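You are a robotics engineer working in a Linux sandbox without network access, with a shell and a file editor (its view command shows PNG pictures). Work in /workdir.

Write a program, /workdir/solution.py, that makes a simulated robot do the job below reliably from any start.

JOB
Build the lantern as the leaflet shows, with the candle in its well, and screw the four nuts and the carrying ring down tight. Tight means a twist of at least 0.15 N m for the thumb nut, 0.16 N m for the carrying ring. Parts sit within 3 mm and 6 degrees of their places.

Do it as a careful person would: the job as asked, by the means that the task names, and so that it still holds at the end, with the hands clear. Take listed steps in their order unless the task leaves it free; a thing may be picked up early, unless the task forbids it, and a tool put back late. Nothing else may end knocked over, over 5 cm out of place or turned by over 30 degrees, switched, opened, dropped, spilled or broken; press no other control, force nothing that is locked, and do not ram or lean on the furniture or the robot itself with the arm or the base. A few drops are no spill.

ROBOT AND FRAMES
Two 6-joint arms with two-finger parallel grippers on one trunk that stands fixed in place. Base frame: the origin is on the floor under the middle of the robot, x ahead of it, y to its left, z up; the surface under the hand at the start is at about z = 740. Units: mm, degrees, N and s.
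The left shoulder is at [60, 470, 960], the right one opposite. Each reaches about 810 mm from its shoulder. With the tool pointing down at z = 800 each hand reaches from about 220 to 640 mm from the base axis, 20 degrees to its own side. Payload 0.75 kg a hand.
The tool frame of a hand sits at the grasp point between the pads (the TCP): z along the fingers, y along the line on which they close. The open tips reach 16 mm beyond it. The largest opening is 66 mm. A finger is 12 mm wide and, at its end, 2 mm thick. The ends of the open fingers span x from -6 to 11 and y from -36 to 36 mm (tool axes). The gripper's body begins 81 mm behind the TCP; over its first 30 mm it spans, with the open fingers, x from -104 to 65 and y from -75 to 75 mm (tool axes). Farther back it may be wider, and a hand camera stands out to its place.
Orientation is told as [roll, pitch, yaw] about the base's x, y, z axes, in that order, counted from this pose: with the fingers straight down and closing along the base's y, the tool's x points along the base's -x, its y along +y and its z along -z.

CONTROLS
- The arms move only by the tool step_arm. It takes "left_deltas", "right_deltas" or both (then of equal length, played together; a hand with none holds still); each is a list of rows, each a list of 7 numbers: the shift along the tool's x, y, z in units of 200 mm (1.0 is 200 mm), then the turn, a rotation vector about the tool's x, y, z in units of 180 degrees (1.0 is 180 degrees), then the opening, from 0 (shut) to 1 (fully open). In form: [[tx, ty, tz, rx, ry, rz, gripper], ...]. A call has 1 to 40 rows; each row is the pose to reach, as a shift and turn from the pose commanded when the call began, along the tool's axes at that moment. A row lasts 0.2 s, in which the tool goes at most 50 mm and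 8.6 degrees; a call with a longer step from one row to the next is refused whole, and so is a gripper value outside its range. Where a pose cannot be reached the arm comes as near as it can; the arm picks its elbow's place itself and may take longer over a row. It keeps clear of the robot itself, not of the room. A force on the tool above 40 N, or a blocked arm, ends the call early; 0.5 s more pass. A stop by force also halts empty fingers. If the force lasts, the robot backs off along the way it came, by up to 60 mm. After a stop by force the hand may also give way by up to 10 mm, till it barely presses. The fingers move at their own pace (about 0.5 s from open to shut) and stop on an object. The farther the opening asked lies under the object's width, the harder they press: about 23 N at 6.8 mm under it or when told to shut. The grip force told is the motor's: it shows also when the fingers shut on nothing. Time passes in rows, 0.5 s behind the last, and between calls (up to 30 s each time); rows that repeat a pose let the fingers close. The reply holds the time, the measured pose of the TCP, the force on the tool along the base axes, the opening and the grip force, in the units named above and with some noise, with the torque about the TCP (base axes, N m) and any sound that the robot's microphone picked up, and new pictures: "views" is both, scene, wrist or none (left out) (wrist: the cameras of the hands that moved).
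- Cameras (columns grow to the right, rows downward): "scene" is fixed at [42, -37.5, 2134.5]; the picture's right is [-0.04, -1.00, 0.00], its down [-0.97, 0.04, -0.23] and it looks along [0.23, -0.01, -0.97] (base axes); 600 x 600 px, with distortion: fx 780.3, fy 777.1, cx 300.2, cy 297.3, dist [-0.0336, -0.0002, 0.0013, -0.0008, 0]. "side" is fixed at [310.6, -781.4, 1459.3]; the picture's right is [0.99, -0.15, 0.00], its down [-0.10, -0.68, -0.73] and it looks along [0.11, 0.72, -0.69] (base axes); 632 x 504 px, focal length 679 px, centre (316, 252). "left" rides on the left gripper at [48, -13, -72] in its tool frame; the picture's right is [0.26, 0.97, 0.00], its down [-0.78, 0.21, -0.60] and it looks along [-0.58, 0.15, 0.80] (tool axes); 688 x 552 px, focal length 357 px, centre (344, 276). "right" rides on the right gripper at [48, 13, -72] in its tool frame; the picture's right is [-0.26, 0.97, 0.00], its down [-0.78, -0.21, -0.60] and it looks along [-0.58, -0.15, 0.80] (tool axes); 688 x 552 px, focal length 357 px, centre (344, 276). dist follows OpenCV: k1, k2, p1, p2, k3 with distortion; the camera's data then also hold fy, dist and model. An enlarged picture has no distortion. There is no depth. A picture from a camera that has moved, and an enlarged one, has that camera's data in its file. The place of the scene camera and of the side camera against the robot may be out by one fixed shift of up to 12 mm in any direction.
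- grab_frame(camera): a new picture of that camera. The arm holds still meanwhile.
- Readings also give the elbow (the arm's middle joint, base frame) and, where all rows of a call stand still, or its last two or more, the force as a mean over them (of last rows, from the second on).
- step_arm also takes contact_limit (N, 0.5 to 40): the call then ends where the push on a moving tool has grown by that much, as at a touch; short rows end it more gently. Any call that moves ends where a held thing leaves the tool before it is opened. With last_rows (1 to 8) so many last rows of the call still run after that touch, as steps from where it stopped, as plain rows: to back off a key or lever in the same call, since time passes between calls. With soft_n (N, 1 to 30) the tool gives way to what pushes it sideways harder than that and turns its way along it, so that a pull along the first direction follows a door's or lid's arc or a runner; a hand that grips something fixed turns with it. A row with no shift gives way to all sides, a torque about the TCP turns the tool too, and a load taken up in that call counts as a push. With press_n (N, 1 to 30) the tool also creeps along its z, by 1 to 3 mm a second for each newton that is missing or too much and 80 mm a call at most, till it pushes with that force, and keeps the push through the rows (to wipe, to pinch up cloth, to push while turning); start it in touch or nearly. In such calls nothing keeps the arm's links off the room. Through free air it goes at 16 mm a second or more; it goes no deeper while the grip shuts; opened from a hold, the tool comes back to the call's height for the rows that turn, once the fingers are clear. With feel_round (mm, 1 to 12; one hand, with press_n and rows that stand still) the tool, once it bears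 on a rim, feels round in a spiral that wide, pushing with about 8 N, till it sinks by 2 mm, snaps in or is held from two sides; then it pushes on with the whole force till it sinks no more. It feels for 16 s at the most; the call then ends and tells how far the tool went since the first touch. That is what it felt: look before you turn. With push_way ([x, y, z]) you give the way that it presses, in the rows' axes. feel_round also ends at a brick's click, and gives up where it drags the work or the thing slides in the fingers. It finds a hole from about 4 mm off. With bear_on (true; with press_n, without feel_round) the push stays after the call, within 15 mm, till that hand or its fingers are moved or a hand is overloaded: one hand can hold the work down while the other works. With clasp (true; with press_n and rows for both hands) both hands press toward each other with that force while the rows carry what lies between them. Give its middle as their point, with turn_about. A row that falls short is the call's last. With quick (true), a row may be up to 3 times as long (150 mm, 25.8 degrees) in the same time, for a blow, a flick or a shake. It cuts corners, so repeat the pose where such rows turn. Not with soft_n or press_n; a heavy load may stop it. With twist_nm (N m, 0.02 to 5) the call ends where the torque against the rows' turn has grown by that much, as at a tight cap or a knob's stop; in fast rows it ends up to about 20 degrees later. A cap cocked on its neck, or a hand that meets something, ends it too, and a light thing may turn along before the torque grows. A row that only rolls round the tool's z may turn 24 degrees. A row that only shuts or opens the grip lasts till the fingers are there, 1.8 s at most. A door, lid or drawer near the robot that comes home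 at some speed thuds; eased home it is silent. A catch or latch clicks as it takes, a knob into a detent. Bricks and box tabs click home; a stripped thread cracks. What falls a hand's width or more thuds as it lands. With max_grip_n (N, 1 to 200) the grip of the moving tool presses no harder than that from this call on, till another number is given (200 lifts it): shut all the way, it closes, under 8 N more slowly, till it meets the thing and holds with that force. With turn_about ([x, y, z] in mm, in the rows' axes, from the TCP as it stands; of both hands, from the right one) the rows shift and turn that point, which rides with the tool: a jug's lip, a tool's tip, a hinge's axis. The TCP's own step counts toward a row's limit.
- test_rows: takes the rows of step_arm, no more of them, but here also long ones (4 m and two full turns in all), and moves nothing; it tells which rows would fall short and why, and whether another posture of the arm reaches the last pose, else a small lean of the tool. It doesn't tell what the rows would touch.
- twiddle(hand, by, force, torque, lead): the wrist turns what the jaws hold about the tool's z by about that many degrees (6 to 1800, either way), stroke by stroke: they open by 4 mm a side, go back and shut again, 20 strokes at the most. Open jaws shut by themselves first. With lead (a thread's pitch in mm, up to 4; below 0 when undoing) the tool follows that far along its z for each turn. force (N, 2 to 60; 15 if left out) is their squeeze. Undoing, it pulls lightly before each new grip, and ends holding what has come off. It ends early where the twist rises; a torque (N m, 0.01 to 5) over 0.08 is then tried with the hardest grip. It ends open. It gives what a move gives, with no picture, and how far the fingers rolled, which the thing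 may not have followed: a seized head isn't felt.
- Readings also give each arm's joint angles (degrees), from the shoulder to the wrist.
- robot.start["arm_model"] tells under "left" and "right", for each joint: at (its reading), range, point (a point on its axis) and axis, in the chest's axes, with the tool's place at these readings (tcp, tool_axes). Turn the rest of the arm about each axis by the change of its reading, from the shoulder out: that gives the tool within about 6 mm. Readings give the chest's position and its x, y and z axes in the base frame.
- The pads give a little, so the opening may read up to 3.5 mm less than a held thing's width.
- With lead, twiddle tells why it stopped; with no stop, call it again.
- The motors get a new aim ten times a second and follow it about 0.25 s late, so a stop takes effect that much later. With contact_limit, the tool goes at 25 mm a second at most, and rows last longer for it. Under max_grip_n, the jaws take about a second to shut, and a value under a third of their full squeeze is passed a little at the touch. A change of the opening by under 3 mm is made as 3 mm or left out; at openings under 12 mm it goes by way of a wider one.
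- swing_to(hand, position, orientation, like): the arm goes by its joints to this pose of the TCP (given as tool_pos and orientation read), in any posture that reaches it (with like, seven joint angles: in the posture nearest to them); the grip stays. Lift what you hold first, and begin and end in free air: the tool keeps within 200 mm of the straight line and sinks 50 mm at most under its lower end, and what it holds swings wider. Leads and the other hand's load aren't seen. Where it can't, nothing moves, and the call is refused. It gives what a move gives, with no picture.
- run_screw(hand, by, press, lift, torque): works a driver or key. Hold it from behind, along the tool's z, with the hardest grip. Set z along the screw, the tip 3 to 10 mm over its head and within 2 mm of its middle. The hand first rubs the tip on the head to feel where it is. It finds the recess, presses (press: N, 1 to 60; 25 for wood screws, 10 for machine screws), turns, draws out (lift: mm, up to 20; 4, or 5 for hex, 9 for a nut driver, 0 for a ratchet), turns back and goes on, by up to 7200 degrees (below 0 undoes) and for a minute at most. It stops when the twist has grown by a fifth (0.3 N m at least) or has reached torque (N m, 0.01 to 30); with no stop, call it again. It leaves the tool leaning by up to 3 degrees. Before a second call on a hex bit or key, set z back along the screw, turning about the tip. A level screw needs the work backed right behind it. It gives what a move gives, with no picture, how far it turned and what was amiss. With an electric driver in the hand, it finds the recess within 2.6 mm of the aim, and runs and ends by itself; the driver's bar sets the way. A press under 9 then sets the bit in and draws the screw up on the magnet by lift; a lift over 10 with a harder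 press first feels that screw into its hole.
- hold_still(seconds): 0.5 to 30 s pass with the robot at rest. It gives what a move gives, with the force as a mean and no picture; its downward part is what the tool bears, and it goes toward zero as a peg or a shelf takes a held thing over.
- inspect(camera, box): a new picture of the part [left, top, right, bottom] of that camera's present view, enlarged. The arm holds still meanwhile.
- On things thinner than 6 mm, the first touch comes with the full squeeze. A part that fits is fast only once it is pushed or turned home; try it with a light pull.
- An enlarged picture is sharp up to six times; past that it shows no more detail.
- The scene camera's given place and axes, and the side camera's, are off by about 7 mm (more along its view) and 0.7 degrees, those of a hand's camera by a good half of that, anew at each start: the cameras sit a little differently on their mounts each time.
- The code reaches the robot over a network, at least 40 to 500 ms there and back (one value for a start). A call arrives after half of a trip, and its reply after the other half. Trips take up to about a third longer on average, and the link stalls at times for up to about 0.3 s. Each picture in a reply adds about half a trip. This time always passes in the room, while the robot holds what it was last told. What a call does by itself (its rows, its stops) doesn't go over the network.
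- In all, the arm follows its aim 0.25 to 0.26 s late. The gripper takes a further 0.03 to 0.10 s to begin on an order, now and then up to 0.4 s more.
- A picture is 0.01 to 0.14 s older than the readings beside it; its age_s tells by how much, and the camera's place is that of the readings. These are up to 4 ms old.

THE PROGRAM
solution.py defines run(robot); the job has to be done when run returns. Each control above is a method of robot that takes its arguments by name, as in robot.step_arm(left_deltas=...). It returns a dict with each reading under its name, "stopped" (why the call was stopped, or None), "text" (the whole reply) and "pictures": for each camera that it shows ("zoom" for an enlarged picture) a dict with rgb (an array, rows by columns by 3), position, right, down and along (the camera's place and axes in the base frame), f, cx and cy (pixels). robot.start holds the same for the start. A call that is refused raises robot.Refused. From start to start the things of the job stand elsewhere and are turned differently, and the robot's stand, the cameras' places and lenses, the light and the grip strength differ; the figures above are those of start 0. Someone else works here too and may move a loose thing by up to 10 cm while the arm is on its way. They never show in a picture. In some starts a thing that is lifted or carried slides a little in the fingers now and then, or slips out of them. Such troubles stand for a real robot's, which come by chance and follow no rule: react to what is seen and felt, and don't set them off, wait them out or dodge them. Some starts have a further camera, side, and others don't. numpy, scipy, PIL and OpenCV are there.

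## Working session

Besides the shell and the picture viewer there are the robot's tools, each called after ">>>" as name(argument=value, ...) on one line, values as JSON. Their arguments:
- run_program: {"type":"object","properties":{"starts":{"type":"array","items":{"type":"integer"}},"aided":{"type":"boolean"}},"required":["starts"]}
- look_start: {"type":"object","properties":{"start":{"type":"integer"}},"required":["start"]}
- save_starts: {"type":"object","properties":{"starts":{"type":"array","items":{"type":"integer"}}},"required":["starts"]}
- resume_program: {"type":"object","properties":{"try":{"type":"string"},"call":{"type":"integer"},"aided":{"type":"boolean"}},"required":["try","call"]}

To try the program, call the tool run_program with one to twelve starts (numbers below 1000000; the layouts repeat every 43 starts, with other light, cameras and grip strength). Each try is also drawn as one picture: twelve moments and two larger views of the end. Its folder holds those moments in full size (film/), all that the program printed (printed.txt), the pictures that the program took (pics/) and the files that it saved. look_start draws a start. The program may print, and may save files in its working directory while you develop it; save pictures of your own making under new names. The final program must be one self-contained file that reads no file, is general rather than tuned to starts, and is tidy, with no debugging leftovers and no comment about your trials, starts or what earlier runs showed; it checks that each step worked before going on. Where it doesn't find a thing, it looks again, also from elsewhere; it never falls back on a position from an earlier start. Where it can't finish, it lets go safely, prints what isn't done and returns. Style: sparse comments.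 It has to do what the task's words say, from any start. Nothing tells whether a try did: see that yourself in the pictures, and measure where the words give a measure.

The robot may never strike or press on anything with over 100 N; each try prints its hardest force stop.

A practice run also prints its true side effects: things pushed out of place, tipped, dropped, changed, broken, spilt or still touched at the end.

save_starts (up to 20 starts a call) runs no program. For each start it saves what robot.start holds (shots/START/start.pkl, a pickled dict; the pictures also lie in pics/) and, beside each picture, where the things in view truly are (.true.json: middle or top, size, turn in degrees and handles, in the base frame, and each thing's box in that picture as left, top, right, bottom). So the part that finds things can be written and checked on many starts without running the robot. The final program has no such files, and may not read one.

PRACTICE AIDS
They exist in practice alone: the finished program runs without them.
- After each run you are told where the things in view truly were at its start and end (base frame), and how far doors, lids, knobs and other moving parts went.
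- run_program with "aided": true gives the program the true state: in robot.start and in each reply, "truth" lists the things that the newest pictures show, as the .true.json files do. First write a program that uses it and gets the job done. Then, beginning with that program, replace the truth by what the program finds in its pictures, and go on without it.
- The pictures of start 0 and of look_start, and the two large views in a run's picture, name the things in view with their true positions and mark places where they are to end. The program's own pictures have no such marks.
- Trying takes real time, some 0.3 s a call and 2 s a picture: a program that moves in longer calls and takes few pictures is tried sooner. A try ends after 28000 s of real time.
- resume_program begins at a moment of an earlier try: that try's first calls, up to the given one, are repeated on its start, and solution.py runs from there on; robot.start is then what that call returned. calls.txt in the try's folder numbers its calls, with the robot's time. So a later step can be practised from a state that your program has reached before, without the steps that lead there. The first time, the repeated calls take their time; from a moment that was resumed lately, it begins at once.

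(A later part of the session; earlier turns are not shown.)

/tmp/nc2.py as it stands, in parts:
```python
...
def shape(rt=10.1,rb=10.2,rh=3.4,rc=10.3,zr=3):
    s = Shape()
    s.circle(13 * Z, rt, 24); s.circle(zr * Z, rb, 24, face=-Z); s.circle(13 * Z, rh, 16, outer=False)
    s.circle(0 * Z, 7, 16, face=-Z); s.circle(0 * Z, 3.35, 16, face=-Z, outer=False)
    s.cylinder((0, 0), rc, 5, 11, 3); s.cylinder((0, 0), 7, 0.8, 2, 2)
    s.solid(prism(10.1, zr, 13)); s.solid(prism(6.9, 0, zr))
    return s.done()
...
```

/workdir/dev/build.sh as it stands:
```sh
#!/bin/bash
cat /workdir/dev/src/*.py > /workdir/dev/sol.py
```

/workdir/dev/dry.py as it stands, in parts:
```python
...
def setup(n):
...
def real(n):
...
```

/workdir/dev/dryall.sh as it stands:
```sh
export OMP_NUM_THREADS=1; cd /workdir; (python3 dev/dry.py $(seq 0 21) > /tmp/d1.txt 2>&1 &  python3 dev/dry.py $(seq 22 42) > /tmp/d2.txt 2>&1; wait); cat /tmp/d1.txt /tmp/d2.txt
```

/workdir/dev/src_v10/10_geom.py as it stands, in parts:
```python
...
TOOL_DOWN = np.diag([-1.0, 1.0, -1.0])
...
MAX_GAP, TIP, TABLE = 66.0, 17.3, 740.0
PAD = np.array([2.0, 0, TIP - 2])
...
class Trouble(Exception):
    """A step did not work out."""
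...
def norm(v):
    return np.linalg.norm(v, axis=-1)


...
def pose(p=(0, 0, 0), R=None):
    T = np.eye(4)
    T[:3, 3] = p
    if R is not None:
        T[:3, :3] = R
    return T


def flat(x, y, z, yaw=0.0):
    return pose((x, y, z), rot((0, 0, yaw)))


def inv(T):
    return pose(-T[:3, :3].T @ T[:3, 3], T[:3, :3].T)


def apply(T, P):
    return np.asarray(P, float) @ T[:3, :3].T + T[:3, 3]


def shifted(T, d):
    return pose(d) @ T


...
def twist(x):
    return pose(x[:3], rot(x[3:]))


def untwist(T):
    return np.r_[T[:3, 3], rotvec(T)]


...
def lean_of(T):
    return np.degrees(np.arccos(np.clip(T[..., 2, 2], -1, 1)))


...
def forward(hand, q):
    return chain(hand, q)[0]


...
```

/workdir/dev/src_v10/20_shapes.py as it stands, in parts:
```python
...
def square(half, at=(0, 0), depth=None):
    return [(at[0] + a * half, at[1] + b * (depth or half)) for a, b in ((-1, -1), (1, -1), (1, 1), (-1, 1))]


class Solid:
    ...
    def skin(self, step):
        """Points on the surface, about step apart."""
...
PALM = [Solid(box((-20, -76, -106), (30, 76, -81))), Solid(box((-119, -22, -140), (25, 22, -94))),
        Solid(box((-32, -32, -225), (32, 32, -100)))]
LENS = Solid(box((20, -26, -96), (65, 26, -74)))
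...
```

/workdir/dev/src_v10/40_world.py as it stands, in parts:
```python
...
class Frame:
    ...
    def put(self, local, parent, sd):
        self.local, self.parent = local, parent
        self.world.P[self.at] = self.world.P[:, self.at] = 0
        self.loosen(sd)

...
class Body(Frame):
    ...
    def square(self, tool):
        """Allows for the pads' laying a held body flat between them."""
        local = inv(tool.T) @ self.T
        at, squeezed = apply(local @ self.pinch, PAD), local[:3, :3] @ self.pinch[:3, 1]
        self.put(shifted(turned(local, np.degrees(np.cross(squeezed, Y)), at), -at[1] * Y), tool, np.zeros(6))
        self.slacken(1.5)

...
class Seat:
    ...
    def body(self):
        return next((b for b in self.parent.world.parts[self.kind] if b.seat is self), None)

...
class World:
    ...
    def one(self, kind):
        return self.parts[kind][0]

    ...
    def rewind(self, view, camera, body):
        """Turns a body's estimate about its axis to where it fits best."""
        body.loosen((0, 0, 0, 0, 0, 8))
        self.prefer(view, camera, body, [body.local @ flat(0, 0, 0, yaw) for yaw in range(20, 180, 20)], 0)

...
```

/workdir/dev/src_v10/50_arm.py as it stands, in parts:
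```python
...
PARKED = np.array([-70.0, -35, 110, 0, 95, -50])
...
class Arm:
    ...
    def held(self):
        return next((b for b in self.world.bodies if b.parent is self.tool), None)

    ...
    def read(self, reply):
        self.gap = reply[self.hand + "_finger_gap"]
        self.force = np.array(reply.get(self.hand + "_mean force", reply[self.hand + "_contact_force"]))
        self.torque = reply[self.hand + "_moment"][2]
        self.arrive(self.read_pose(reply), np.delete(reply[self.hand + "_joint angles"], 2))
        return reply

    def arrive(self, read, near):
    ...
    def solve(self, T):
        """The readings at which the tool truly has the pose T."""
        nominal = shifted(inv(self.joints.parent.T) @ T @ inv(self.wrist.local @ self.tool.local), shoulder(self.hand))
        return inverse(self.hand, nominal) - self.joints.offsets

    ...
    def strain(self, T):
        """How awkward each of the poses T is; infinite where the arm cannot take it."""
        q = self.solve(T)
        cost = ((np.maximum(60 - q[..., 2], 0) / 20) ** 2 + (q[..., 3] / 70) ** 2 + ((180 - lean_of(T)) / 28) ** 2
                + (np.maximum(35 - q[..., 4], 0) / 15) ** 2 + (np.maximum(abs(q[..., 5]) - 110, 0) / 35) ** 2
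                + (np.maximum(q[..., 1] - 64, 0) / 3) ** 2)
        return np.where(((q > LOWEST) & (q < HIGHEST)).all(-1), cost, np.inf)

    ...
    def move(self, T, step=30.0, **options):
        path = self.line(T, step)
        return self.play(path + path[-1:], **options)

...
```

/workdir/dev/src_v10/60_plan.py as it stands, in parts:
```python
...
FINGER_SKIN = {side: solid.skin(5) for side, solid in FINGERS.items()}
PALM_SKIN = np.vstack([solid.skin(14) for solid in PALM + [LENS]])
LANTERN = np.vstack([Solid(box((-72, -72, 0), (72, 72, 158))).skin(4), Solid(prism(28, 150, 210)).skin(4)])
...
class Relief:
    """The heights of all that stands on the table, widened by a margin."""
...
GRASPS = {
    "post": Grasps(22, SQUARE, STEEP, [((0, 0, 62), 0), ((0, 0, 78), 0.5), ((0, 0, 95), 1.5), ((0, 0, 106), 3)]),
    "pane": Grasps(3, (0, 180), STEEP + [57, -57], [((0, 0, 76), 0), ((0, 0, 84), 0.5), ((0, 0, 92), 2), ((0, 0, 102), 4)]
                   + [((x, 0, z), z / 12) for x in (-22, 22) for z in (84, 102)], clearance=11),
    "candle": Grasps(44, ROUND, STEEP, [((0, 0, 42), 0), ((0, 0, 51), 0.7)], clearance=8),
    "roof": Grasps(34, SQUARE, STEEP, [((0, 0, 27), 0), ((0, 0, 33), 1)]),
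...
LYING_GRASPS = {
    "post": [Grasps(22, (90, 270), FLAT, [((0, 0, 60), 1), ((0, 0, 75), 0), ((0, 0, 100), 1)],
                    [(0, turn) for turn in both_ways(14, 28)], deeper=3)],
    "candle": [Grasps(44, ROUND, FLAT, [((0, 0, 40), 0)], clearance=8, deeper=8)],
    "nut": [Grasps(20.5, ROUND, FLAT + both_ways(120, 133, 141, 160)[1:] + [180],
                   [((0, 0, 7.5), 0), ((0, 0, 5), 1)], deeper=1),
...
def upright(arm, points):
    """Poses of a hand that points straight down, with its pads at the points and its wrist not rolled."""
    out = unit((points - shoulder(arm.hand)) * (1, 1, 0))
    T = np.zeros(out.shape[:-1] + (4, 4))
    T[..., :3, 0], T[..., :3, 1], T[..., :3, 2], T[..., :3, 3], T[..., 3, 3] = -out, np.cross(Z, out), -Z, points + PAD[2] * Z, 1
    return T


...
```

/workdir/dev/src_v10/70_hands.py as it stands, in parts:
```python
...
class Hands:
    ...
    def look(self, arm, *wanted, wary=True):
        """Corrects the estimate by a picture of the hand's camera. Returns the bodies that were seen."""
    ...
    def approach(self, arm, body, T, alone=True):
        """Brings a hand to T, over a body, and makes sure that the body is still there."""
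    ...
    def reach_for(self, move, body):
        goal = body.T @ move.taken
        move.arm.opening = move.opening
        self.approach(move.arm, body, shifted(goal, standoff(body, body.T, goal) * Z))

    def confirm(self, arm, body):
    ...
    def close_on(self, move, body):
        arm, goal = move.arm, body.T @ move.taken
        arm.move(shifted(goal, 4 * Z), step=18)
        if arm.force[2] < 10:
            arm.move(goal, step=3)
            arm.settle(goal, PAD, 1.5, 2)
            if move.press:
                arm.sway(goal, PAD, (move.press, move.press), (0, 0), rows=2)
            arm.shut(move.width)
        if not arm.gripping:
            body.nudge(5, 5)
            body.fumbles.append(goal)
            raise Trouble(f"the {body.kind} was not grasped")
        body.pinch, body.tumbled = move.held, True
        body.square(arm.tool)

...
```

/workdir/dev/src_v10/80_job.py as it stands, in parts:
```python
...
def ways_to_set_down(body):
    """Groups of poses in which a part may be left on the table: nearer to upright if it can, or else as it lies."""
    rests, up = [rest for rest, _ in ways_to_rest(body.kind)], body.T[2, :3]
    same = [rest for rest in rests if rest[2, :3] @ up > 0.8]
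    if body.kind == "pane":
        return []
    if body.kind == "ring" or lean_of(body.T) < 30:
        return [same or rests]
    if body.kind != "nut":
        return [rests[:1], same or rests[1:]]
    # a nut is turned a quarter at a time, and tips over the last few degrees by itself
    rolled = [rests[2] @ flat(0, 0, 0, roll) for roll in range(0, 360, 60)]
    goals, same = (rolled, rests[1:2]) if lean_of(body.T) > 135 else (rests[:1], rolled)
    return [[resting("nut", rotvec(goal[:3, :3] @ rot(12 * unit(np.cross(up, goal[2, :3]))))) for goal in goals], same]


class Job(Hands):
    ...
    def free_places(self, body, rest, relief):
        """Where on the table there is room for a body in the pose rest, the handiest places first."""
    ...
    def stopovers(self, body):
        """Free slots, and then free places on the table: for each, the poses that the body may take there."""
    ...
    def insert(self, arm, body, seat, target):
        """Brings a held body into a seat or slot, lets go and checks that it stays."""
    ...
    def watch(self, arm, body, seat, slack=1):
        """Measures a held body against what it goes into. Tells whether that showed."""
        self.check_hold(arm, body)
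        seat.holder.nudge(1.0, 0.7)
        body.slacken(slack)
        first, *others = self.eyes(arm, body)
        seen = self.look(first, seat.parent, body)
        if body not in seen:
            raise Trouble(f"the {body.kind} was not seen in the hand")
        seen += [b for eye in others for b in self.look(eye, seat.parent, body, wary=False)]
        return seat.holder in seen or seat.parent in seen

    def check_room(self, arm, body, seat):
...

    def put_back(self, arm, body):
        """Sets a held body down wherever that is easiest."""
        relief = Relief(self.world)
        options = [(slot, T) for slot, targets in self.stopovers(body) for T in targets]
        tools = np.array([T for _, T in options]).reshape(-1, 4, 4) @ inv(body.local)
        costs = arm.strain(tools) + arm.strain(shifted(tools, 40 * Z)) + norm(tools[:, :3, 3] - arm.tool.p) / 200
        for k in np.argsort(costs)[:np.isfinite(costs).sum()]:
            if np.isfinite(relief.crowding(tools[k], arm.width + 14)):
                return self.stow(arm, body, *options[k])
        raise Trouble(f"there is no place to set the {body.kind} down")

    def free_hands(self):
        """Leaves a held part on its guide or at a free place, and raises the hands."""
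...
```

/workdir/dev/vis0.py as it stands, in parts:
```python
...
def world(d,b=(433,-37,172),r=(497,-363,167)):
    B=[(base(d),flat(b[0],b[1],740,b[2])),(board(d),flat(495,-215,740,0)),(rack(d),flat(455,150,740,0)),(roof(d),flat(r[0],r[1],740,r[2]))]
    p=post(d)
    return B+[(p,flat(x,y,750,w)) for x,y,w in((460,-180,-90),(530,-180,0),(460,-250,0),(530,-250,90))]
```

```bash
cd /workdir; cat dev/src/45_find.py
```

```text
# ---------------------------------------------------------------- finding things

# Bounds on log(green), log(red / blue) and log(red / green), all against the table's grey.
BROWN, WOOD = ((-1.6, 0.07, 0.05), (-0.42, 0.42, 0.25)), ((-0.5, 0.24, 0.06), (0.4, 0.65, 0.23))
FLAME = ((-1, 0.66, 0.15), (0.5, 1.2, 0.33))
WHITE, GREY = ((0.08, -0.16, -0.08), (1, 0.14, 0.06)), ((-0.55, -0.07, -0.04), (0.18, 0.08, 0.04))
COLOURS = {"base": BROWN, "roof": BROWN, "board": WOOD, "rack": WOOD, "leaflet": WHITE, "post": WHITE, "pane": WHITE,
           "candle": ((-0.25, 0.085, -0.02), (0.7, 0.27, 0.085)), "cowl": ((-2.5, 0.55, 0.36), (0.6, 1.7, 0.85)),
           "nut": ((-1.8, 0.68, 0.08), (0.9, 2.4, 0.35)), "ring": ((-4, -0.3, -0.15), (-0.58, 0.07, 0.05))}
AREA = ((150, -760), (800, 640))


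def grid(lo, hi, step, z=TABLE):
    x, y = np.meshgrid(np.arange(lo[0], hi[0], step), np.arange(lo[1], hi[1], step), indexing="ij")
    return np.dstack([x, y, np.full(x.shape, z, float)])


def resting(kind, turn):
    R = rot(turn)
    return pose(-(SHAPES[kind].points @ R[2]).min() * Z, R)


def ways_to_rest(kind):
    """A part's stable poses on a table, the usual one first, each with the turn after which it looks the same."""
    turns = {"base": [((0, 0, 0), 90)], "board": [((0, 0, 0), 90)], "rack": [((0, 0, 0), 180)],
             "roof": [((0, 0, 0), 90)], "pane": [((90, 0, 0), 180)],
             "post": [((0, 0, 0), 90), ((90, 0, 0), 180)], "ring": [((104, 0, 0), 360), ((0, 0, 0), 180)],
             "candle": [((0, 0, 0), 0), ((90, 0, 0), 360)], "cowl": [((0, 0, 0), 0), ((180, 0, 0), 0)],
             "nut": [((0, 0, 0), 0), ((180, 0, 0), 0), ((90, 0, 0), 360), ((46, 0, 0), 360)]}
    return [(resting(kind, turn), period) for turn, period in turns[kind]]


def level(T, ways, z=TABLE):
    """The stable pose at the height z that is nearest to T."""
    rest = min((r for r, _ in ways), key=lambda r: abs(lean_of(r) - lean_of(T)))
    k = 2 if 30 < lean_of(rest) < 150 else 0
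    yaw = np.degrees(np.arctan2(T[1, k], T[0, k]) - np.arctan2(rest[1, k], rest[0, k]))
    return flat(*T[:2, 3], z, yaw) @ rest


class Sight:
    """A picture with its camera, and what of the table it shows."""

    def __init__(self, world, view, camera, enlarge=None, grey=None):
        self.world, self.view, self.camera, self.enlarge = world, view, camera, enlarge
        self.grey = self.table_colour() if grey is None else grey
        r, g, b = np.log((view.soft + 2) / (self.grey + 2)).transpose(2, 0, 1)
        self.tones = np.dstack([g, r - b, r - g])

    def table_colour(self):
        P = grid((250, -400), (650, 400), 8).reshape(-1, 3)
        colours = self.view.lookup(self.view.soft, self.pixels(P[self.shows(P)]))
        colours = colours if len(colours) > 200 else self.view.soft[::4, ::4].reshape(-1, 3)
        plain = (colours[:, 1] > 75) & (np.ptp(colours, axis=1) < 0.18 * colours[:, 1])
        return np.median(colours[plain] if plain.any() else colours, 0)

    def pixels(self, P):
        return self.view.pixels(apply(inv(self.camera.T), P))

    def shows(self, P, but=()):
        return self.world.unhidden(self.view, apply(inv(self.camera.T), P), self.world.screens(self.camera, but))

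    def mask(self, bounds):
        return ((self.tones > bounds[0]) & (self.tones < bounds[1])).all(2).astype(np.float32)

    def unexplained(self, kind):
        """Where the kind's colour shows and no known thing of that colour accounts for it."""
        mask = self.mask(COLOURS[kind])
        known = [(T, s) for b in self.world.bodies if COLOURS[b.kind] == COLOURS[kind] for T, s in b.solids()]
        known += [(T, s) for arm in self.world.arms.values() for T, s in arm.solids()] + [(np.eye(4), PLATFORM)]
        for T, solid in known:
            P = apply(inv(self.camera.T) @ T, solid.points)
            if P[:, 2].min() > 5:
                outline = cv2.convexHull(np.clip(self.view.pixels(P), -5000, 5000).astype(np.int32))
                cv2.fillConvexPoly(mask, outline, 0)
        return mask

    def blobs(self, kind, ways, area, relief):
        """For each way and turn of a part, the places where it would best cover its colour: on the table, or on a relief."""
        view, shape = self.view, SHAPES[kind]
        own, table = self.unexplained(kind), self.mask(GREY)
        solids = shape.solids if kind == "ring" else shape.solids[:1]
        size = 2 * max(s.radius for s in solids)
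        inner = np.vstack([s.middle + 0.8 * (s.skin(size / 7) - s.middle) for s in solids])
        inner = inner[rng.permutation(len(inner))[:70]]
        hull, middle = np.vstack([s.points for s in solids]), shape.middle
        places = grid(*area, np.clip(size / 16, 2.5, 16)).reshape(-1, 3)
        if relief:
            places[:, 2] = relief.height(places, 2)
        places = places[apply(inv(self.camera.T), places)[:, 2] > 30]
        places = places[view.inside(self.pixels(places), -view.w / 4)]
        if not len(places):
            return []
        scale = view.f[0] / np.median(norm(places - self.camera.p))
        if kind == "ring":
            own *= cv2.morphologyEx(self.tones[..., 0], cv2.MORPH_BLACKHAT, np.ones(2 * [int(17 * scale) * 2 + 3])) > 0.3
        near = cv2.blur(own, (max(3, int(size * scale * 0.7)),) * 2)
        outward = np.array([heading(a)[:2] for a in range(0, 360, 24)])
        found = []
        for rest, period in ways:
            at = places[view.lookup(near, self.pixels(places + apply(rest, middle)[2] * Z)) > 0.12]
            for yaw in np.arange(-period / 2, period / 2, 10) if period else [0]:
                T = flat(0, 0, 0, yaw) @ shifted(rest, -apply(rest, middle) * (1, 1, 0))
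                uv = self.pixels(at[:, None] + apply(T, inner))
                seen = view.inside(uv, 0)
                score = (view.lookup(own, uv) * seen).sum(1) / np.maximum(seen.sum(1), 0.7 * len(inner))
                best = np.argsort(-score)[:400]
                uv = self.pixels(at[best, None] + apply(T, hull))
                corners = np.take_along_axis(uv, (uv @ outward.T).argmax(1)[..., None], 1)
                uv = corners + (1.5 + 3 * scale) * outward
                spill = view.lookup(own, uv).mean(1)
                ground = np.maximum(view.lookup(table, uv).mean(1), 0.6 * (1 - spill) * (relief is not None))
                score = score[best] * (0.45 + 0.55 * ground) - 0.5 * spill
                found.append([(score[k], at[best[k]], T) for k in np.argsort(-score) if score[k] > 0.2])
        return found

    def close_up(self, bodies):
        """An enlarged picture of the bodies, if the camera is far from them."""
        if self.enlarge is None:
            return self.view
        uv = self.pixels(np.vstack([apply(b.T, b.shape.points) for b in bodies]))
        half = int(np.clip(np.ptp(uv, axis=0).max() / 2 + 14, 55, 220))
        u, v = np.clip((uv.min(0) + uv.max(0)) / 2, half, (self.view.w - half, self.view.h - half)).astype(int).tolist()
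        return self.enlarge([u - half, v - half, u + half, v + half])

    def confirms(self, body, least=0.6, near=None):
        group = body.load()
        return self.world.measure(self.close_up(group), self.camera, group, least, noise=ROUGH_NOISE, near=near).good

    def finds_in(self, body, seats):
        """Looks for a lost body in some seats or slots."""
        for seat in seats:
            body.put(seat.local @ flat(0, 0, 4 * seat.thread), seat.parent, (0.7, 0.7, 2.5, 0.7, 0.7, 2))
            body.found = True
            if body.kind == "ring":
                self.world.rewind(self.close_up([body]), self.camera, body)
            if self.confirms(body, 0.7):
                return True
        body.forget()
        return False

    def track(self, body):
        """Finds a body by its edges, with all that stands on it, when it was pushed away or came down on something."""
        start, trials, ways = body.T, [], ways_to_rest(body.kind)
        for shift, askew in product(grid((-90, -90), (91, 91), 45, 0).reshape(-1, 3), (0, 1)):
            body.rest(shifted(level(start, ways), shift + 8 * askew * Z), 40, 20)
            body.nudge(0, 0, 3 * askew, 6 * askew)
            fit = self.world.fit(self.view, self.camera, body.load(), ROUGH_NOISE, (20, 12))
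            trials.append((fit.hits / (fit.count + 15) - 0.05 * askew, body.T @ twist(fit.x)))
        T = max(trials, key=lambda t: t[0])[1]
        lowest = apply(T, body.shape.points)[:, 2].min()
        body.rest(shifted(T, (TABLE - lowest) * Z) if lean_of(T) > 2.5 else level(T, ways), 20, 10)
        if self.confirms(body, near=(4, 4)):
            return True
        body.rest(start, 6, 4)
        return False

    def ranked(self, body, blobs, relief, near):
        """Some blobs' poses for a body, fitted to the edges, with their scores and the best first."""
        trials, group = [], body.load()
        for score, place, T in blobs:
            T = shifted(T, place)
            body.rest(T, 40, 30)
            buried = relief and np.mean(relief.room(apply(T, body.shape.skin)[:, None], 0) < -3) > 0.12
            if not buried and self.shows(apply(T, body.shape.points), group + self.world.parts["pane"]).mean() > 0.3:
                fit = self.world.fit(self.view, self.camera, group, ROUGH_NOISE, near)
                trials.append((score + fit.hits / (fit.count + 10), T @ twist(fit.x) if fit.share > 0.5 else T, place[2]))
        return sorted(trials, key=lambda t: -t[0])

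    def glow(self, T):
        """How well a flame shows where a candle at T has it. One that does not show points away."""
        flame = self.view.lookup(self.mask(FLAME), self.pixels(apply(T, np.outer((65, 68, 71), Z))))
        return flame.mean() + 0.1 * T[:3, 2] @ unit(T[:3, 3] - self.camera.p)

    def identifies(self, body, ways, relief):
        """Tells in which of some ways a body lies, near its estimate."""
        close = Sight(self.world, self.close_up([body]), self.camera, grey=self.grey)
        area = body.middle[:2] + np.outer((-1, 1), 2 * [8 + 0.4 * body.shape.radius])
        body.forget()
        blobs = [best[0] for best in close.blobs(body.kind, ways, area, relief) if best]
        for score, T, z in close.ranked(body, blobs, relief, (3, 6))[:1]:
            body.rest(level(T, ways, z), 40, 30)
            if score > (1.32 if body.kind == "ring" else 1.1) and close.confirms(body, near=(3, 5)):
                body.rest(level(body.T, ways, z))
                if body.kind == "candle" and lean_of(body.T) > 30:
                    body.rest(max((body.T, body.T @ pose(62 * Z, rot(180 * Y))), key=close.glow))
                return True
        body.forget()
        return False

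    def discover(self, body, ways, area, relief):
        """Looks for a body that is not yet found, by its colour first and then by its edges."""
        blobs, apart = [], 1.2 * body.shape.solids[0].radius
        for blob in sorted(sum(self.blobs(body.kind, ways, area, relief), []), key=lambda blob: -blob[0]):
            if len(blobs) < 8 and all(norm(blob[1] - other[1]) > apart for other in blobs):
                blobs.append(blob)
        for score, T, z in self.ranked(body, blobs, relief, (6, 6))[:3]:
            body.rest(level(T, ways, z), 40, 30)
            if score > 0.7 and (self.identifies(body, ways, relief) if len(ways) > 1 else self.confirms(body, near=(5, 8))):
                return True
        body.forget()
        return False

    def table_front(self):
        """How near to the robot the table is seen to come."""
        nearest = min(apply(b.T, b.shape.points)[:, 0].min() for b in self.world.bodies)
        P = grid((150, -380), (nearest + 8, 380), 3)[::-1]
        seen = self.shows(P.reshape(-1, 3)).reshape(P.shape[:2])
        tone = self.view.lookup(self.tones[..., 0], self.pixels(P))
        for k in range(2, len(P) - 2):
            both = seen[k - 2:k + 3].all(0)
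            if both.sum() < 30 or np.median(np.ptp(tone[k - 2:k + 3, both], axis=0)) > 0.06:
                return min(P[k, 0, 0], nearest)
        return min(170, nearest)

    def find_leaflet(self):
        """It stands behind the parts and faces the robot."""
        leaflet, white = self.world.one("leaflet"), self.mask(WHITE)
        places = np.array([b.p for b in self.world.bodies])
        inner = leaflet.shape.middle + 0.95 * (leaflet.shape.solids[0].skin(25) - leaflet.shape.middle)
        trials = []
        for x in (20, 90, 160):
            for y in (-100, 0, 100, 200):
                leaflet.rest(flat(places[:, 0].max() + x, self.world.one("base").p[1] + y, TABLE), 200, 15)
                fit = self.world.fit(self.view, self.camera, [leaflet], near=(40, 9))
                T = leaflet.T @ twist(fit.x)
                trials.append((fit.hits / (fit.count + 15) + 0.5 * self.view.lookup(white, self.pixels(apply(T, inner))).mean(), T))
        score, T = max(trials, key=lambda t: t[0])
        leaflet.rest(flat(*T[:2, 3], TABLE, yaw_of(T)), 4, 1)
        if score < 0.6:
            leaflet.forget()
        return leaflet.found
```

```bash
cd /workdir; sed -n 1472,1495p runs/042_start64/log.txt | cut -c1-230; echo; grep -l "passed its limit" runs/0[34]*/log.txt; grep -c "passed its limit" runs/03[4-9]*/log.txt runs/04*/log.txt | grep -v ":0"
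```

```text
#1345 [5982] R  3r [0.7, -1.6, -25.2, 0.9, 0.6, -0.1, 31.0] -> t2425.4 [249.0, -28.8, 919.6] [0.1, -1.2, -170.8] F[0.9, 0.1, -1.8] M[0.08, 0.0, -0.01] gap 31.0 g0.0
  LOOK r v1346 base+:0.71/73 nut:0.85/55(s19) | miss [-0.8, -0.3, -0.0, -1.1, -0.5, -0.0] true [250.0, -27.0, 893.0] z887.0 y-3 t0 B[307.0, 15.0, 819.0] y-8 t0
#1347 [5986] R  5r [0.7, -1.7, -45.6, 0.1, 0.0, -0.1, 31.0] -> t2428.4 [249.7, -27.0, 964.6] [0.1, -1.3, -170.7] F[0.4, 0.1, -1.2] M[0.07, -0.03, 0.02] gap 31.0 g0.0
CHECKPOINT 1347 t2428.4 nut
> install ring
  > search 
  > ferry ring
    PLAN ring right cost 11.1 tilt 38/39 camz -0.63 w6 spot [-11.0, 3.0, 38.0] to [592.0, -309.0, 754.0]
#1348 [5990] R  34r [426.3, 293.1, 181.0, -58.1, 4.2, -170.3, 19.0] -> t2438.1 [714.9, -241.0, 786.4] [5.5, -36.2, 6.6] F[-1.8, -2.4, 1.2] M[0.01, 0.1, -0.01] gap 19.0 g0.1
    LOOK r v1349 ring:0.87/105 | at [713.9, -224.0, 748.4] y65 
#1350 [5998] R  3r [15.5, -7.8, 20.4, 0.1, -0.9, -1.0, 19.0] -> t2440.3 [717.9, -242.9, 768.3] [5.3, -38.3, 7.2] F[-3.7, -1.0, 7.0] M[0.11, 0.1, 0.02] gap 19.0 g0.1
#1351 [6000] R  5r [2.0, -1.9, 3.9, 0.2, 0.1, -0.2, 19.0] -> t2442.2 [720.2, -247.4, 763.7] [5.1, -38.5, 7.2] F[-5.9, -3.0, 6.2] M[0.11, 0.06, 0.04] gap 18.9 g0.0
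#1352 [6002] R  2r [9.9, 3.8, 2.5, 0.1, 1.4, -0.1, 19.0] -> t2443.5 [718.9, -249.2, 762.2] [4.8, -37.7, 7.1] F[-4.6, -4.0, 10.9] M[0.2, 0.08, 0.08] gap 18.7 g0.1
#1353 [6004] R  2r [0.6, 3.3, 0.7, -0.3, -0.4, -0.8, 19.0] -> t2444.8 [719.4, -249.0, 762.0] [4.3, -38.0, 7.9] F[-0.7, -1.6, 8.5] M[0.08, 0.15, 0.07] gap 18.6 g0.1
#1354 [6005] R  3r [11.1, 2.1, 6.1, -0.2, 1.0, 0.7, 19.0] -> t2446.3 [719.7, -248.8, 761.5] [5.8, -38.4, 6.2] F[-1.77, -3.51, 15.15] M[0.24, 0.15, 0.09] gap 18.6 g0.1
#1355 [6007] R  2r [0.0, 0.0, 0.0, 0.0, 0.0, 0.0, 0.0] -> t2447.4 [718.6, -248.2, 758.2] [5.3, -38.3, 6.5] F[-2.91, -2.82, 14.77] M[-0.03, 0.09, 0.0] gap 5.1 g27.2
      ! stopped in row 1 (right hand): the force on the tool passed its limit at 40 N (the readings are from after the stop); the commanded pose is now the measured one
#1356 [6008] R  3r [-33.7, 1.5, -32.0, -0.2, -2.3, 0.5, 0.0] -> t2448.9 [722.6, -248.6, 788.9] [5.7, -39.3, 5.9] F[5.8, 2.6, -2.9] M[0.0, -0.06, 0.02] gap 5.1 g25.9
    > set_down right ring 
#1357 [6010] R  19r [143.5, -56.5, -102.0, 61.3, -4.0, 70.5, 0.0] -> t2453.6 [564.3, -331.5, 790.9] [3.5, -37.9, -86.4] F[1.1, 0.4, 0.5] M[-0.02, 0.06, -0.03] gap 4.2 g27.8
      LOOK r v1358 ring:0.88/41(s16) | at [583.0, -327.2, 783.4] y-32 
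#1359 [6018] R  5r [18.1, -0.4, 20.4, 1.2, -4.5, -2.8, 0.0] -> t2456.2 [562.4, -332.2, 760.3] [-0.6, -42.9, -82.4] F[-4.0, -1.7, 0.3] M[0.1, -0.03, 0.01] gap 4.2 g27.0
#1360 [6021] R  6r [7.6, -1.9, 6.9, 0.2, 0.6, 0.1, 0.0] -> t2458.4 [564.4, -330.7, 758.7] [0.2, -42.8, -83.0] F[-4.6, -3.1, 8.8] M[-0.09, 0.09, -0.04] gap 4.2 g27.0
#1361 [6023] R  1r [-4.4, 2.0, -4.0, -0.4, -0.3, 0.3, 0.0] -> t2459.5 [564.6, -330.6, 758.7] [0.1, -42.8, -82.9] F[-2.4, -0.9, 5.9] M[0.02, 0.0, 0.02] gap 4.2 g26.7

runs/031_start23/log.txt
runs/032_start28/log.txt
runs/033_start1/log.txt
runs/033_start21/log.txt
runs/034_start20/log.txt
runs/036_start39/log.txt
runs/038_start46/log.txt
runs/042_start64/log.txt
runs/034_start20/log.txt:2
runs/036_start39/log.txt:1
runs/038_start46/log.txt:1
runs/042_start64/log.txt:1
```

```bash
cd /workdir; tail -1 runs/043_start90/calls.txt; ls runs/043_start90/pics/*.png | wc -l; python3 - <<'EOF'
import glob,os
fs=sorted([os.path.basename(f) for f in glob.glob('/workdir/runs/043_start90/pics/*.png')],key=lambda f:int(f.split('_')[0]))
print(fs[-75:])
EOF
```

```text
1438 2324.0 s step_arm
286
['841_right.png', '850_right.png', '851_left.png', '856_right.png', '857_left.png', '861_right.png', '862_left.png', '866_right.png', '877_right.png', '890_right.png', '902_right.png', '914_right.png', '926_right.png', '938_right.png', '949_right.png', '1032_right.png', '1045_right.png', '1050_right.png', '1057_right.png', '1058_left.png', '1063_right.png', '1064_left.png', '1068_right.png', '1069_left.png', '1072_left.png', '1083_left.png', '1093_left.png', '1105_left.png', '1115_left.png', '1127_left.png', '1137_left.png', '1148_left.png', '1189_left.png', '1194_right.png', '1204_right.png', '1205_left.png', '1210_right.png', '1211_left.png', '1215_right.png', '1216_left.png',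 '1219_left.png', '1229_left.png', '1238_left.png', '1248_left.png', '1258_left.png', '1269_left.png', '1281_left.png', '1293_left.png', '1315_left.png', '1319_right.png', '1327_right.png', '1328_left.png', '1333_right.png', '1334_left.png', '1336_right.png', '1337_left.png', '1342_right.png', '1343_left.png', '1347_right.png', '1348_left.png', '1352_left.png', '1362_left.png', '1372_left.png', '1382_left.png', '1392_left.png', '1401_left.png', '1411_left.png', '1422_left.png', '1433_left.png', '1444_left.png', '1453_left.png', '1462_left.png', '1473_left.png', '1482_left.png', '1504_left.png']
```

```bash
cd /workdir; cat > /tmp/e11.py <<'EOF'
def sub(f,a,b):
    p='/workdir/dev/src/'+f; s=open(p).read(); assert s.count(a)==1,(f,a,s.count(a)); open(p,'w').write(s.replace(a,b))
sub('60_plan.py','solid.skin(14) for solid in PALM + [LENS]])','solid.skin(7) for solid in PALM + [LENS]])')
sub('70_hands.py','''        move.arm.opening = move.opening
        self.approach(move.arm, body, shifted''','''        move.arm.opening = move.opening
        body.fumbles.append(goal)  # until the grasp has worked
        self.approach(move.arm, body, shifted''')
sub('70_hands.py','''            body.fumbles.append(goal)
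            raise Trouble(f"the {body.kind} was not grasped")
''','''            raise Trouble(f"the {body.kind} was not grasped")
        body.fumbles.pop()
''')
sub('40_world.py','''        """Allows for the pads' laying a held body flat between them."""
        local = inv(tool.T) @ self.T
''','''        """Allows for the pads' laying a held body flat between them. The ring stays as it has rolled there."""
        local = inv(tool.T) @ self.T
        if self.kind == "ring" and self.parent is tool:
            roll = np.arctan2(*local[1, 1::-1]) - np.arctan2(*self.pinch[1::-1, 1])
            self.pinch = flat(0, 0, 0, np.degrees(roll)) @ self.pinch
''')
sub('80_job.py','''        seen = self.look(first, seat.parent, body)
        if body not in seen:
''','''        seen = self.look(first, seat.parent, body)
        if body not in seen and body.kind == "ring":
            self.world.rewind(first.view, first.camera, body)
            seen = self.look(first, seat.parent, body)
        if body not in seen:
''')
sub('80_job.py','''    def put_back(self, arm, body):
        """Sets a held body down wherever that is easiest."""
        relief = Relief(self.world)
        options = [(slot, T) for slot, targets in self.stopovers(body) for T in targets]
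        tools = np.array([T for _, T in options]).reshape(-1, 4, 4) @ inv(body.local)
        costs = arm.strain(tools) + arm.strain(shifted(tools, 40 * Z)) + norm(tools[:, :3, 3] - arm.tool.p) / 200
        for k''','''    def put_back(self, arm, body):
        """Sets a held body down wherever that is easiest; if it has slipped too far for that, just as it hangs."""
        relief = Relief(self.world)
        options = [(slot, T) for slot, targets in self.stopovers(body) for T in targets]
        proper = len(options)
        hanging = pose(max(apply(body.local, body.shape.points)[:, 2].max(), TIP + 2) * Z, TOOL_DOWN) @ body.local
        options += [(None, flat(*place, yaw) @ hanging)
                    for place in self.free_places(body, hanging, relief) for yaw in range(0, 360, 30)]
        tools = np.array([T for _, T in options]).reshape(-1, 4, 4) @ inv(body.local)
        costs = arm.strain(tools) + arm.strain(shifted(tools, 40 * Z)) + norm(tools[:, :3, 3] - arm.tool.p) / 200
        costs[proper:] += 100
        for k''')
EOF
python3 /tmp/e11.py; bash dev/build.sh; grep -n "^TIP\|^PAD\|TIP,\|PAD =" dev/src/10_geom.py dev/src/20_shapes.py; grep -n "def finger_solid" -A8 dev/src/20_shapes.py; sed -n 60,100p dev/dry.py; cat dev/ld.py | head -60
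```

```text
dev/src/10_geom.py:15:MAX_GAP, TIP, TABLE = 66.0, 17.3, 740.0
dev/src/10_geom.py:16:PAD = np.array([2.0, 0, TIP - 2])
dev/src/20_shapes.py:275:    levels = ((TIP, -2.5, 9.8, 0, 2.3), (-38, -22, 24, 3, 24), (-52, -27, 27, 4, 26), (-81, -19, 19, 5, 26))
274:def finger_solid(side):
275-    levels = ((TIP, -2.5, 9.8, 0, 2.3), (-38, -22, 24, 3, 24), (-52, -27, 27, 4, 26), (-81, -19, 19, 5, 26))
276-    return Solid([(x, side * y, z) for z, x0, x1, y0, y1 in levels for x in (x0, x1) for y in (y0, y1)])
277-
278-
279-SHAPES = {"base": base_shape(), "post": post_shape(), "board": board_shape(), "rack": rack_shape(),
280-          "roof": roof_shape(), "pane": pane_shape(), "nut": nut_shape(), "cowl": cowl_shape(),
281-          "candle": candle_shape(), "ring": ring_shape(), "leaflet": leaflet_shape()}
282-FINGERS = {side: finger_solid(side) for side in (1, -1)}
            while any(s.body is None for s in seats):
                k+=1; assert k<9
                body,seat,move=job.choose(kind)
                if move is None: job.ferry(body); continue
                if move.cost>13 and job.ferry(body,seat,move.cost-5): continue
                if move.cost>(17 if kind=='ring' else 7): o.append(kind+':'+d(move,body.T))
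                if kind=='pane' and 0: o.append(f'z{apply(move.held,PAD)[2]:.0f}+{release(Relief(job.world,[body]),body,move.target@move.held,True)[1]}')
                if kind in("nut","ring"):
                    arm=move.arm; other=[a for a in job.arms if a is not arm][0]
                    q=arm.solve(shifted(move.target,(seat.T[2,3]+seat.entry+12-move.target[2,3])*Z)@move.held); arm.arrive(forward(arm.hand,q),q)
                    got=[]; other.play=lambda path:got.append(path[-1]); t1=time.time()
                    job.stand_by(arm,apply(seat.T,(seat.entry+10)*Z),np.cross(arm.T[:3,1],Z),3)
                    if got:
                        C=other.pose_at(got[0])@other.camera.local; v=apply(seat.T,(seat.entry+10)*Z)-C[:3,3]
                        0 and o.append(f'w{norm(v):.0f}/{abs(unit(v)@np.cross(arm.T[:3,1],Z)):.1f}')
                    else: o.append('NOWIT-'+kind)
                    arm.arrive(forward(arm.hand,PARKED),PARKED)
                body.put(inv(seat.parent.T)@move.target,seat.parent,np.ones(6)); body.seat=seat
    except Exception as e: o.append(f'FAIL {e!r} {np.round(body.p) if "body" in dir() else 0} base {np.round(job.base.p)} {yaw_of(job.base.T):.0f}')
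    print(' '.join(o),f'{time.time()-t:.0f}s',flush=True)
if __name__=='__main__':
    for n in map(int,sys.argv[1:]): dry(n)
import sys,re; sys.path.insert(0,'/workdir/dev')
from hj import *
from PIL import Image
def load(run,n):
    calls=[int(l.split()[0]) for l in open(f'/workdir/runs/{run}/calls.txt') if 'grab_frame' in l or 'inspect' in l]
    pics=sorted((int(os.path.basename(p).split('_')[0]),p) for p in glob.glob(f'/workdir/runs/{run}/pics/*.png')); pics=[p for p in pics if p[0]]
    n=min(c for c in calls if c>=n); p=pics[calls.index(n)-len(calls)][1]
    d=json.load(open(p[:-3]+'json')); d['rgb']=np.array(Image.open(p).convert('RGB')); return View(d)
def ck(run,n):
    job=pickle.load(open(f'/workdir/runs/{run}/ck{n}.pkl','rb'))
    return upgrade(job)
def crop(v,u,w,s=4,g=.55):
    im=v.rgb[max(u[1]-w,0):max(u[1]-w,0)+2*w,u[0]-w:u[0]+w,::-1]; im=(255*(im/255.)**g).astype(np.uint8); return cv2.resize(im,None,fx=s,fy=s,interpolation=cv2.INTER_CUBIC)
```

```bash
cd /workdir; head -20 dev/hj.py; time bash dev/dryall.sh > /tmp/dry11.txt; cut -c1-200 /tmp/dry11.txt
```

```text
# dev harness for the Job: logging, overlays, checkpoints
from h import *
import functools,os,traceback,glob
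class D: robot=None; job=None; fits=[]; truth=None; n0=0; save=True; depth=0; plans=False; left=99
def L(*a): D.robot and D.robot.note('  '*D.depth+' '.join(str(x) for x in a))
_m=World.measure
def measure(s,view,camera,bodies,*a,**k):
    f=_m(s,view,camera,bodies,*a,**k); f.body=bodies[0]; f.n=len(bodies); D.fits.append(f); return f
World.measure=measure
def fs(f): return f"{f.body.kind}{'+' if f.n>1 else ''}:{f.share:.2f}/{f.count}{'' if f.good else '!'}{f'(s{f.surprise:.0f})' if f.surprise>14 else ''}"
def jpg(view,fits,name):
    overlay(view,fits,name+'.jpg')
def true_of(b):
    c=[t for k,T,t in true_poses(D.robot.truth or []) if k==b.kind]
    if not c: return ''
    t=min(c,key=lambda t:norm(np.array(t['centre'])-b.middle)); return f"true {t['centre']} z{t['foot_top_z'][0]} y{t['yaw']:.0f} t{t['tilt']}"
_look=Hands.look
def look_(s,arm,*w,**k):
    D.fits=[]; r=_look(s,arm,*w,**k); jpg(arm.view,D.fits,f'v{D.robot.n:04d}')
    o=f"LOOK {arm.hand[0]} v{D.robot.n} {' '.join(fs(f) for f in D.fits if (f.count>12 and not(f.good and f.body.kind in('rack','board'))) or f.body in w)}"
0: f-nut f-nut f-ring B300,-4,0 c5 l16 11s
1: f-ring B310,-22,75 c5 l16 9s
2*: f-nut B290,7,75 c6 l16 f-ring 12s
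3: f-nut B300,-36,0 c6 l16 pane:l12/31 cowl:r7/39 10s
4: f-candle f-ring B330,33,0 c7 l16 post:r9/31 nut:r12/39 11s
5: f-cowl B270,-18,0 c7 l16 8s
6: f-candle f-nut B310,12,0 c7 l16 post:r10/31 nut:r12/31 9s
7: f-ring B380,98,0 c10 l36 post:r9/39 post:r9/39 f-post post:l15/31 f-candle roof:r8/31 nut:r7/31 nut:l8/31 11s
8: f-nut B320,-13,0 c6 l16 8s
9: f-ring B290,-12,0 c5 l16 9s
10: f-nut f-candle f-ring 10s
11: B320,-19,75 c11 l36 f-candle 10s
12: B290,-29,0 c7 l16 pane:l10/31 6s
13: f-cowl f-ring B320,-61,0 c11 l36 pane:r9/22 15s
14: f-nut f-nut B330,-12,0 c8 l16 f-ring 11s
15: B330,9,0 c7 l16 f-ring 7s
16: f-nut B290,15,0 c7 l16 11s
17: f-nut B320,-17,75 c12 l36 nut:r9/39 10s
18: f-candle f-nut B290,-94,0 c11 l36 15s
19*: f-candle pane:r8/22 pane:r10/31 pane:l7/22 9s
20: f-cowl f-nut B300,-13,0 c8 l16 f-ring 18s
21: f-nut B320,-17,0 c5 l16 f-ring 8s
22: f-nut f-nut B300,-33,0 c8 l16 pane:l10/31 15s
23: f-cowl f-ring B320,-122,75 c5 l16 f-candle pane:l8/22 16s
24: f-cowl f-nut B290,-16,0 c7 l16 f-ring 12s
25: f-nut f-ring B300,-4,75 c6 l16 12s
26: B300,-30,0 c5 l16 pane:l10/31 f-ring 9s
27*: B290,-3,0 c7 l16 f-ring 9s
28: B400,-112,75 c9 l16 f-candle pane:r18/31 pane:l9/31 f-pane pane:r19/31 f-pane pane:l10/31 cowl:l7/39 nut:r8/39 nut:r8/39 10s
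29: f-nut f-nut B330,-57,75 c6 l16 pane:l8/31 pane:l14/39 10s
30: B300,-32,0 c5 l16 f-candle pane:l10/31 11s
31: B330,-26,75 c7 l16 f-cowl 10s
32: B310,-21,75 c5 l16 8s
33: f-cowl f-nut B320,-25,0 c7 l16 pane:l12/31 12s
34: f-cowl B300,1,75 c6 l16 9s
35: f-candle f-nut B320,21,0 c8 l16 post:r8/22 8s
36: B290,-34,0 c5 l16 pane:l11/31 f-ring 8s
37: f-candle f-nut f-nut B300,-32,0 c8 l16 pane:l10/31 f-ring 16s
38: f-nut f-nut B300,-10,75 c12 l36 15s
39: f-nut f-nut f-ring B280,-15,0 c6 l16 f-ring 15s
40: f-nut f-nut B330,-104,75 c6 l16 f-candle pane:l8/22 16s
41: f-cowl f-ring B370,-18,0 c10 l16 post:r8/22 pane:l15/39 11s
42*: f-nut B290,2,0 c5 l16 f-ring 12s
real	4m5.090s
user	7m34.101s
sys	0m5.887s
```

```bash
cd /workdir; cat > /tmp/t2.py <<'EOF'
import sys; sys.path.insert(0,'/workdir/dev')
from dry import *
r=np.random.default_rng(1)
for n in (29,3,42,7):
    job=real(n) or setup(n); w=job.world
    out=[]
    for kind in ('ring','ring','nut','cowl','post','pane','candle','roof'):
        body=w.parts[kind][0]; arm=job.arms[r.integers(2)]
        keep=(body.local,body.parent)
        G=LYING_GRASPS['ring'][0].held if kind=='ring' else GRASPS[kind].held
        G=G[r.integers(len(G))]
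        T=upright(arm,np.array([330,0,1000.])); q=arm.solve(T); arm.arrive(forward(arm.hand,q),q)
        slip=twist(np.r_[0,0,0,0,r.uniform(-50,50),0]) if kind!='ring' else np.eye(4)
        local=pose(PAD)@slip@pose(-PAD)@inv(G)@flat(0,0,0,38*(kind=='ring'))
        body.put(local,arm.tool,np.ones(6)); arm.width=(24 if kind=='ring' else GRASPS[kind].width)
        got=[]; job.stow=lambda a,b,slot,T:got.append((slot,T))
        t=time.time()
        try:
            job.put_back(arm,body); slot,T=got[0]
            out.append(f"{kind}:{'slot' if slot else ''} lean{lean_of(T):.0f} low{apply(T,body.shape.points)[:,2].min()-TABLE:.1f} tool{180-lean_of(T@inv(body.local)):.0f} {time.time()-t:.1f}s")
        except Trouble as e: out.append(f'{kind}: {e}')
        body.put(*keep,np.ones(6)); arm.arrive(forward(arm.hand,PARKED),PARKED)
    print(n,' | '.join(out))
# square keeps the roll
body=w.one('ring'); arm=job.arms[1]; G=LYING_GRASPS['ring'][0].held[20]
for roll in (0,38,-50,140):
    body.pinch=G; body.put(pose(PAD)@twist(np.r_[0,0,0,3,0,0])@pose(-PAD)@inv(G)@flat(0,0,0,roll),arm.tool,np.ones(6)); a=body.local
    body.square(arm.tool); print(roll,untwist(inv(a)@body.local).round(1),untwist(body.local@body.pinch).round(1))
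EOF
OMP_NUM_THREADS=1 python3 /tmp/t2.py
```

```text
Traceback (most recent call last):
  File "/tmp/t2.py", line 19, in <module>
    job.put_back(arm,body); slot,T=got[0]
    ~~~~~~~~~~~~^^^^^^^^^^
  File "/workdir/dev/hj.py", line 42, in g
    try: return f(s,*a,**k)
                ~^^^^^^^^^^
  File "/workdir/dev/sol.py", line 2436, in put_back
    options = [(slot, T) for slot, targets in self.stopovers(body) for T in targets]
                                              ~~~~~~~~~~~~~~^^^^^^
  File "/workdir/dev/sol.py", line 2100, in stopovers
    for place in self.free_places(body, rests[0], Relief(self.world, [body], self.site)):
                                        ~~~~~^^^
IndexError: list index out of range
```

```bash
cd /workdir; python3 - <<'EOF'
exec(open('/tmp/e11.py').read().split("sub('60")[0])
sub('80_job.py','return [rests[:1], same or rests[1:]]','return [rests[:1], same or rests[-1:]]')
EOF
bash dev/build.sh; OMP_NUM_THREADS=1 python3 /tmp/t2.py
```

```text
29 ring: lean55 low0.0 tool0 2.0s | ring: lean65 low0.0 tool0 2.0s | nut: lean0 low0.0 tool7 1.2s | cowl: lean39 low0.0 tool0 2.6s | post: lean0 low0.0 tool31 3.0s | pane: lean99 low0.0 tool0 2.4s | candle: lean0 low0.0 tool16 1.8s | roof: lean68 low0.0 tool0 7.9s
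3 ring: lean55 low0.0 tool0 1.8s | ring: lean65 low0.0 tool0 1.9s | nut: lean12 low0.0 tool29 1.9s | cowl: lean15 low0.0 tool0 1.8s | post: lean0 low0.0 tool22 2.1s | pane:slot lean0 low6.0 tool4 1.4s | candle: lean0 low0.0 tool34 3.1s | roof: there is no place to set the roof down
42 ring: lean55 low0.0 tool0 1.7s | ring: lean90 low0.0 tool0 1.8s | nut: lean0 low0.0 tool8 1.1s | cowl: lean0 low0.0 tool24 1.7s | post: lean0 low0.0 tool88 4.8s | pane: there is no place to set the pane down | candle: lean0 low0.0 tool44 3.0s | roof: there is no place to set the roof down
7 ring: lean65 low0.0 tool0 1.9s | ring: lean106 low0.0 tool0 1.9s | nut: lean0 low0.0 tool23 1.2s | cowl: lean71 low0.0 tool0 2.5s | post: lean0 low0.0 tool54 3.7s | pane:slot lean0 low6.0 tool28 2.9s | candle: lean0 low0.0 tool42 3.0s | roof: there is no place to set the roof down
0 [ 0.1  0.  -0.  -0.2  1.3  0. ] [ 0.  0.  0.  0. -0.  0.]
38 [ 0.1 -0.1 -0.   0.6  1.1 -0. ] [ 0.  0.  0.  0. -0.  0.]
-50 [ 0.1  0.1 -0.  -1.1  0.7  0. ] [ 0.  0.  0.  0. -0.  0.]
140 [-0.1 -0.1 -0.   0.9 -0.8 -0. ] [ 0.  0.  0.  0. -0.  0.]
```

```bash
cd /workdir; python3 - <<'EOF'
exec(open('/tmp/e11.py').read().split("sub('60")[0])
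sub('80_job.py','''        hanging = pose(max(apply(body.local, body.shape.points)[:, 2].max(), TIP + 2) * Z, TOOL_DOWN) @ body.local
''','''        hanging = pose(max(apply(body.local, body.shape.points)[:, 2].max(), TIP + 2) * Z, TOOL_DOWN) @ body.local
        hanging = shifted(hanging, -apply(hanging, body.shape.middle) * (1, 1, 0))
''')
EOF
bash dev/build.sh; OMP_NUM_THREADS=1 python3 /tmp/t2.py | head -4
python3 - <<'EOF'
import cv2,numpy as np
ims=[]
for n in (1168,1174,1177,1180,1186,1189,1193,1196,1199,1202,1208,1211):
    im=cv2.imread(f'/workdir/runs/043_start72/pics/{n}_left.png')
    c=im[110:250,275:415]; c=(255*(c/255.)**0.7).astype(np.uint8); c=cv2.resize(c,None,fx=2.5,fy=2.5,interpolation=cv2.INTER_CUBIC); cv2.putText(c,str(n),(4,18),0,0.6,(0,255,255),2); ims.append(c)
cv2.imwrite('/workdir/view/a.png',np.vstack([np.hstack(ims[i:i+4]) for i in (0,4,8)]))
EOF
```

```text
29 ring: lean55 low0.0 tool0 1.6s | ring: lean65 low0.0 tool0 1.6s | nut: lean0 low0.0 tool7 1.1s | cowl: lean39 low0.0 tool0 2.5s | post: lean0 low0.0 tool31 2.3s | pane: lean99 low0.0 tool0 1.6s | candle: lean0 low0.0 tool16 1.6s | roof: lean68 low0.0 tool0 7.4s
3 ring: lean55 low0.0 tool0 1.6s | ring: lean65 low0.0 tool0 1.6s | nut: lean12 low0.0 tool29 1.7s | cowl: lean15 low0.0 tool0 1.6s | post: lean0 low0.0 tool22 1.6s | pane:slot lean0 low6.0 tool4 1.2s | candle: lean0 low0.0 tool34 2.5s | roof: there is no place to set the roof down
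42 ring: lean55 low0.0 tool0 1.6s | ring: lean90 low0.0 tool0 1.6s | nut: lean0 low0.0 tool8 1.1s | cowl: lean0 low0.0 tool24 1.6s | post: lean0 low0.0 tool88 3.6s | pane: lean43 low0.0 tool0 1.8s | candle: lean0 low0.0 tool44 2.9s | roof: there is no place to set the roof down
7 ring: lean65 low0.0 tool0 1.6s | ring: lean106 low0.0 tool0 1.6s | nut: lean0 low0.0 tool23 1.1s | cowl: lean71 low0.0 tool0 2.5s | post: lean0 low0.0 tool54 3.6s | pane:slot lean0 low6.0 tool28 1.7s | candle: lean0 low0.0 tool42 3.1s | roof: there is no place to set the roof down
```

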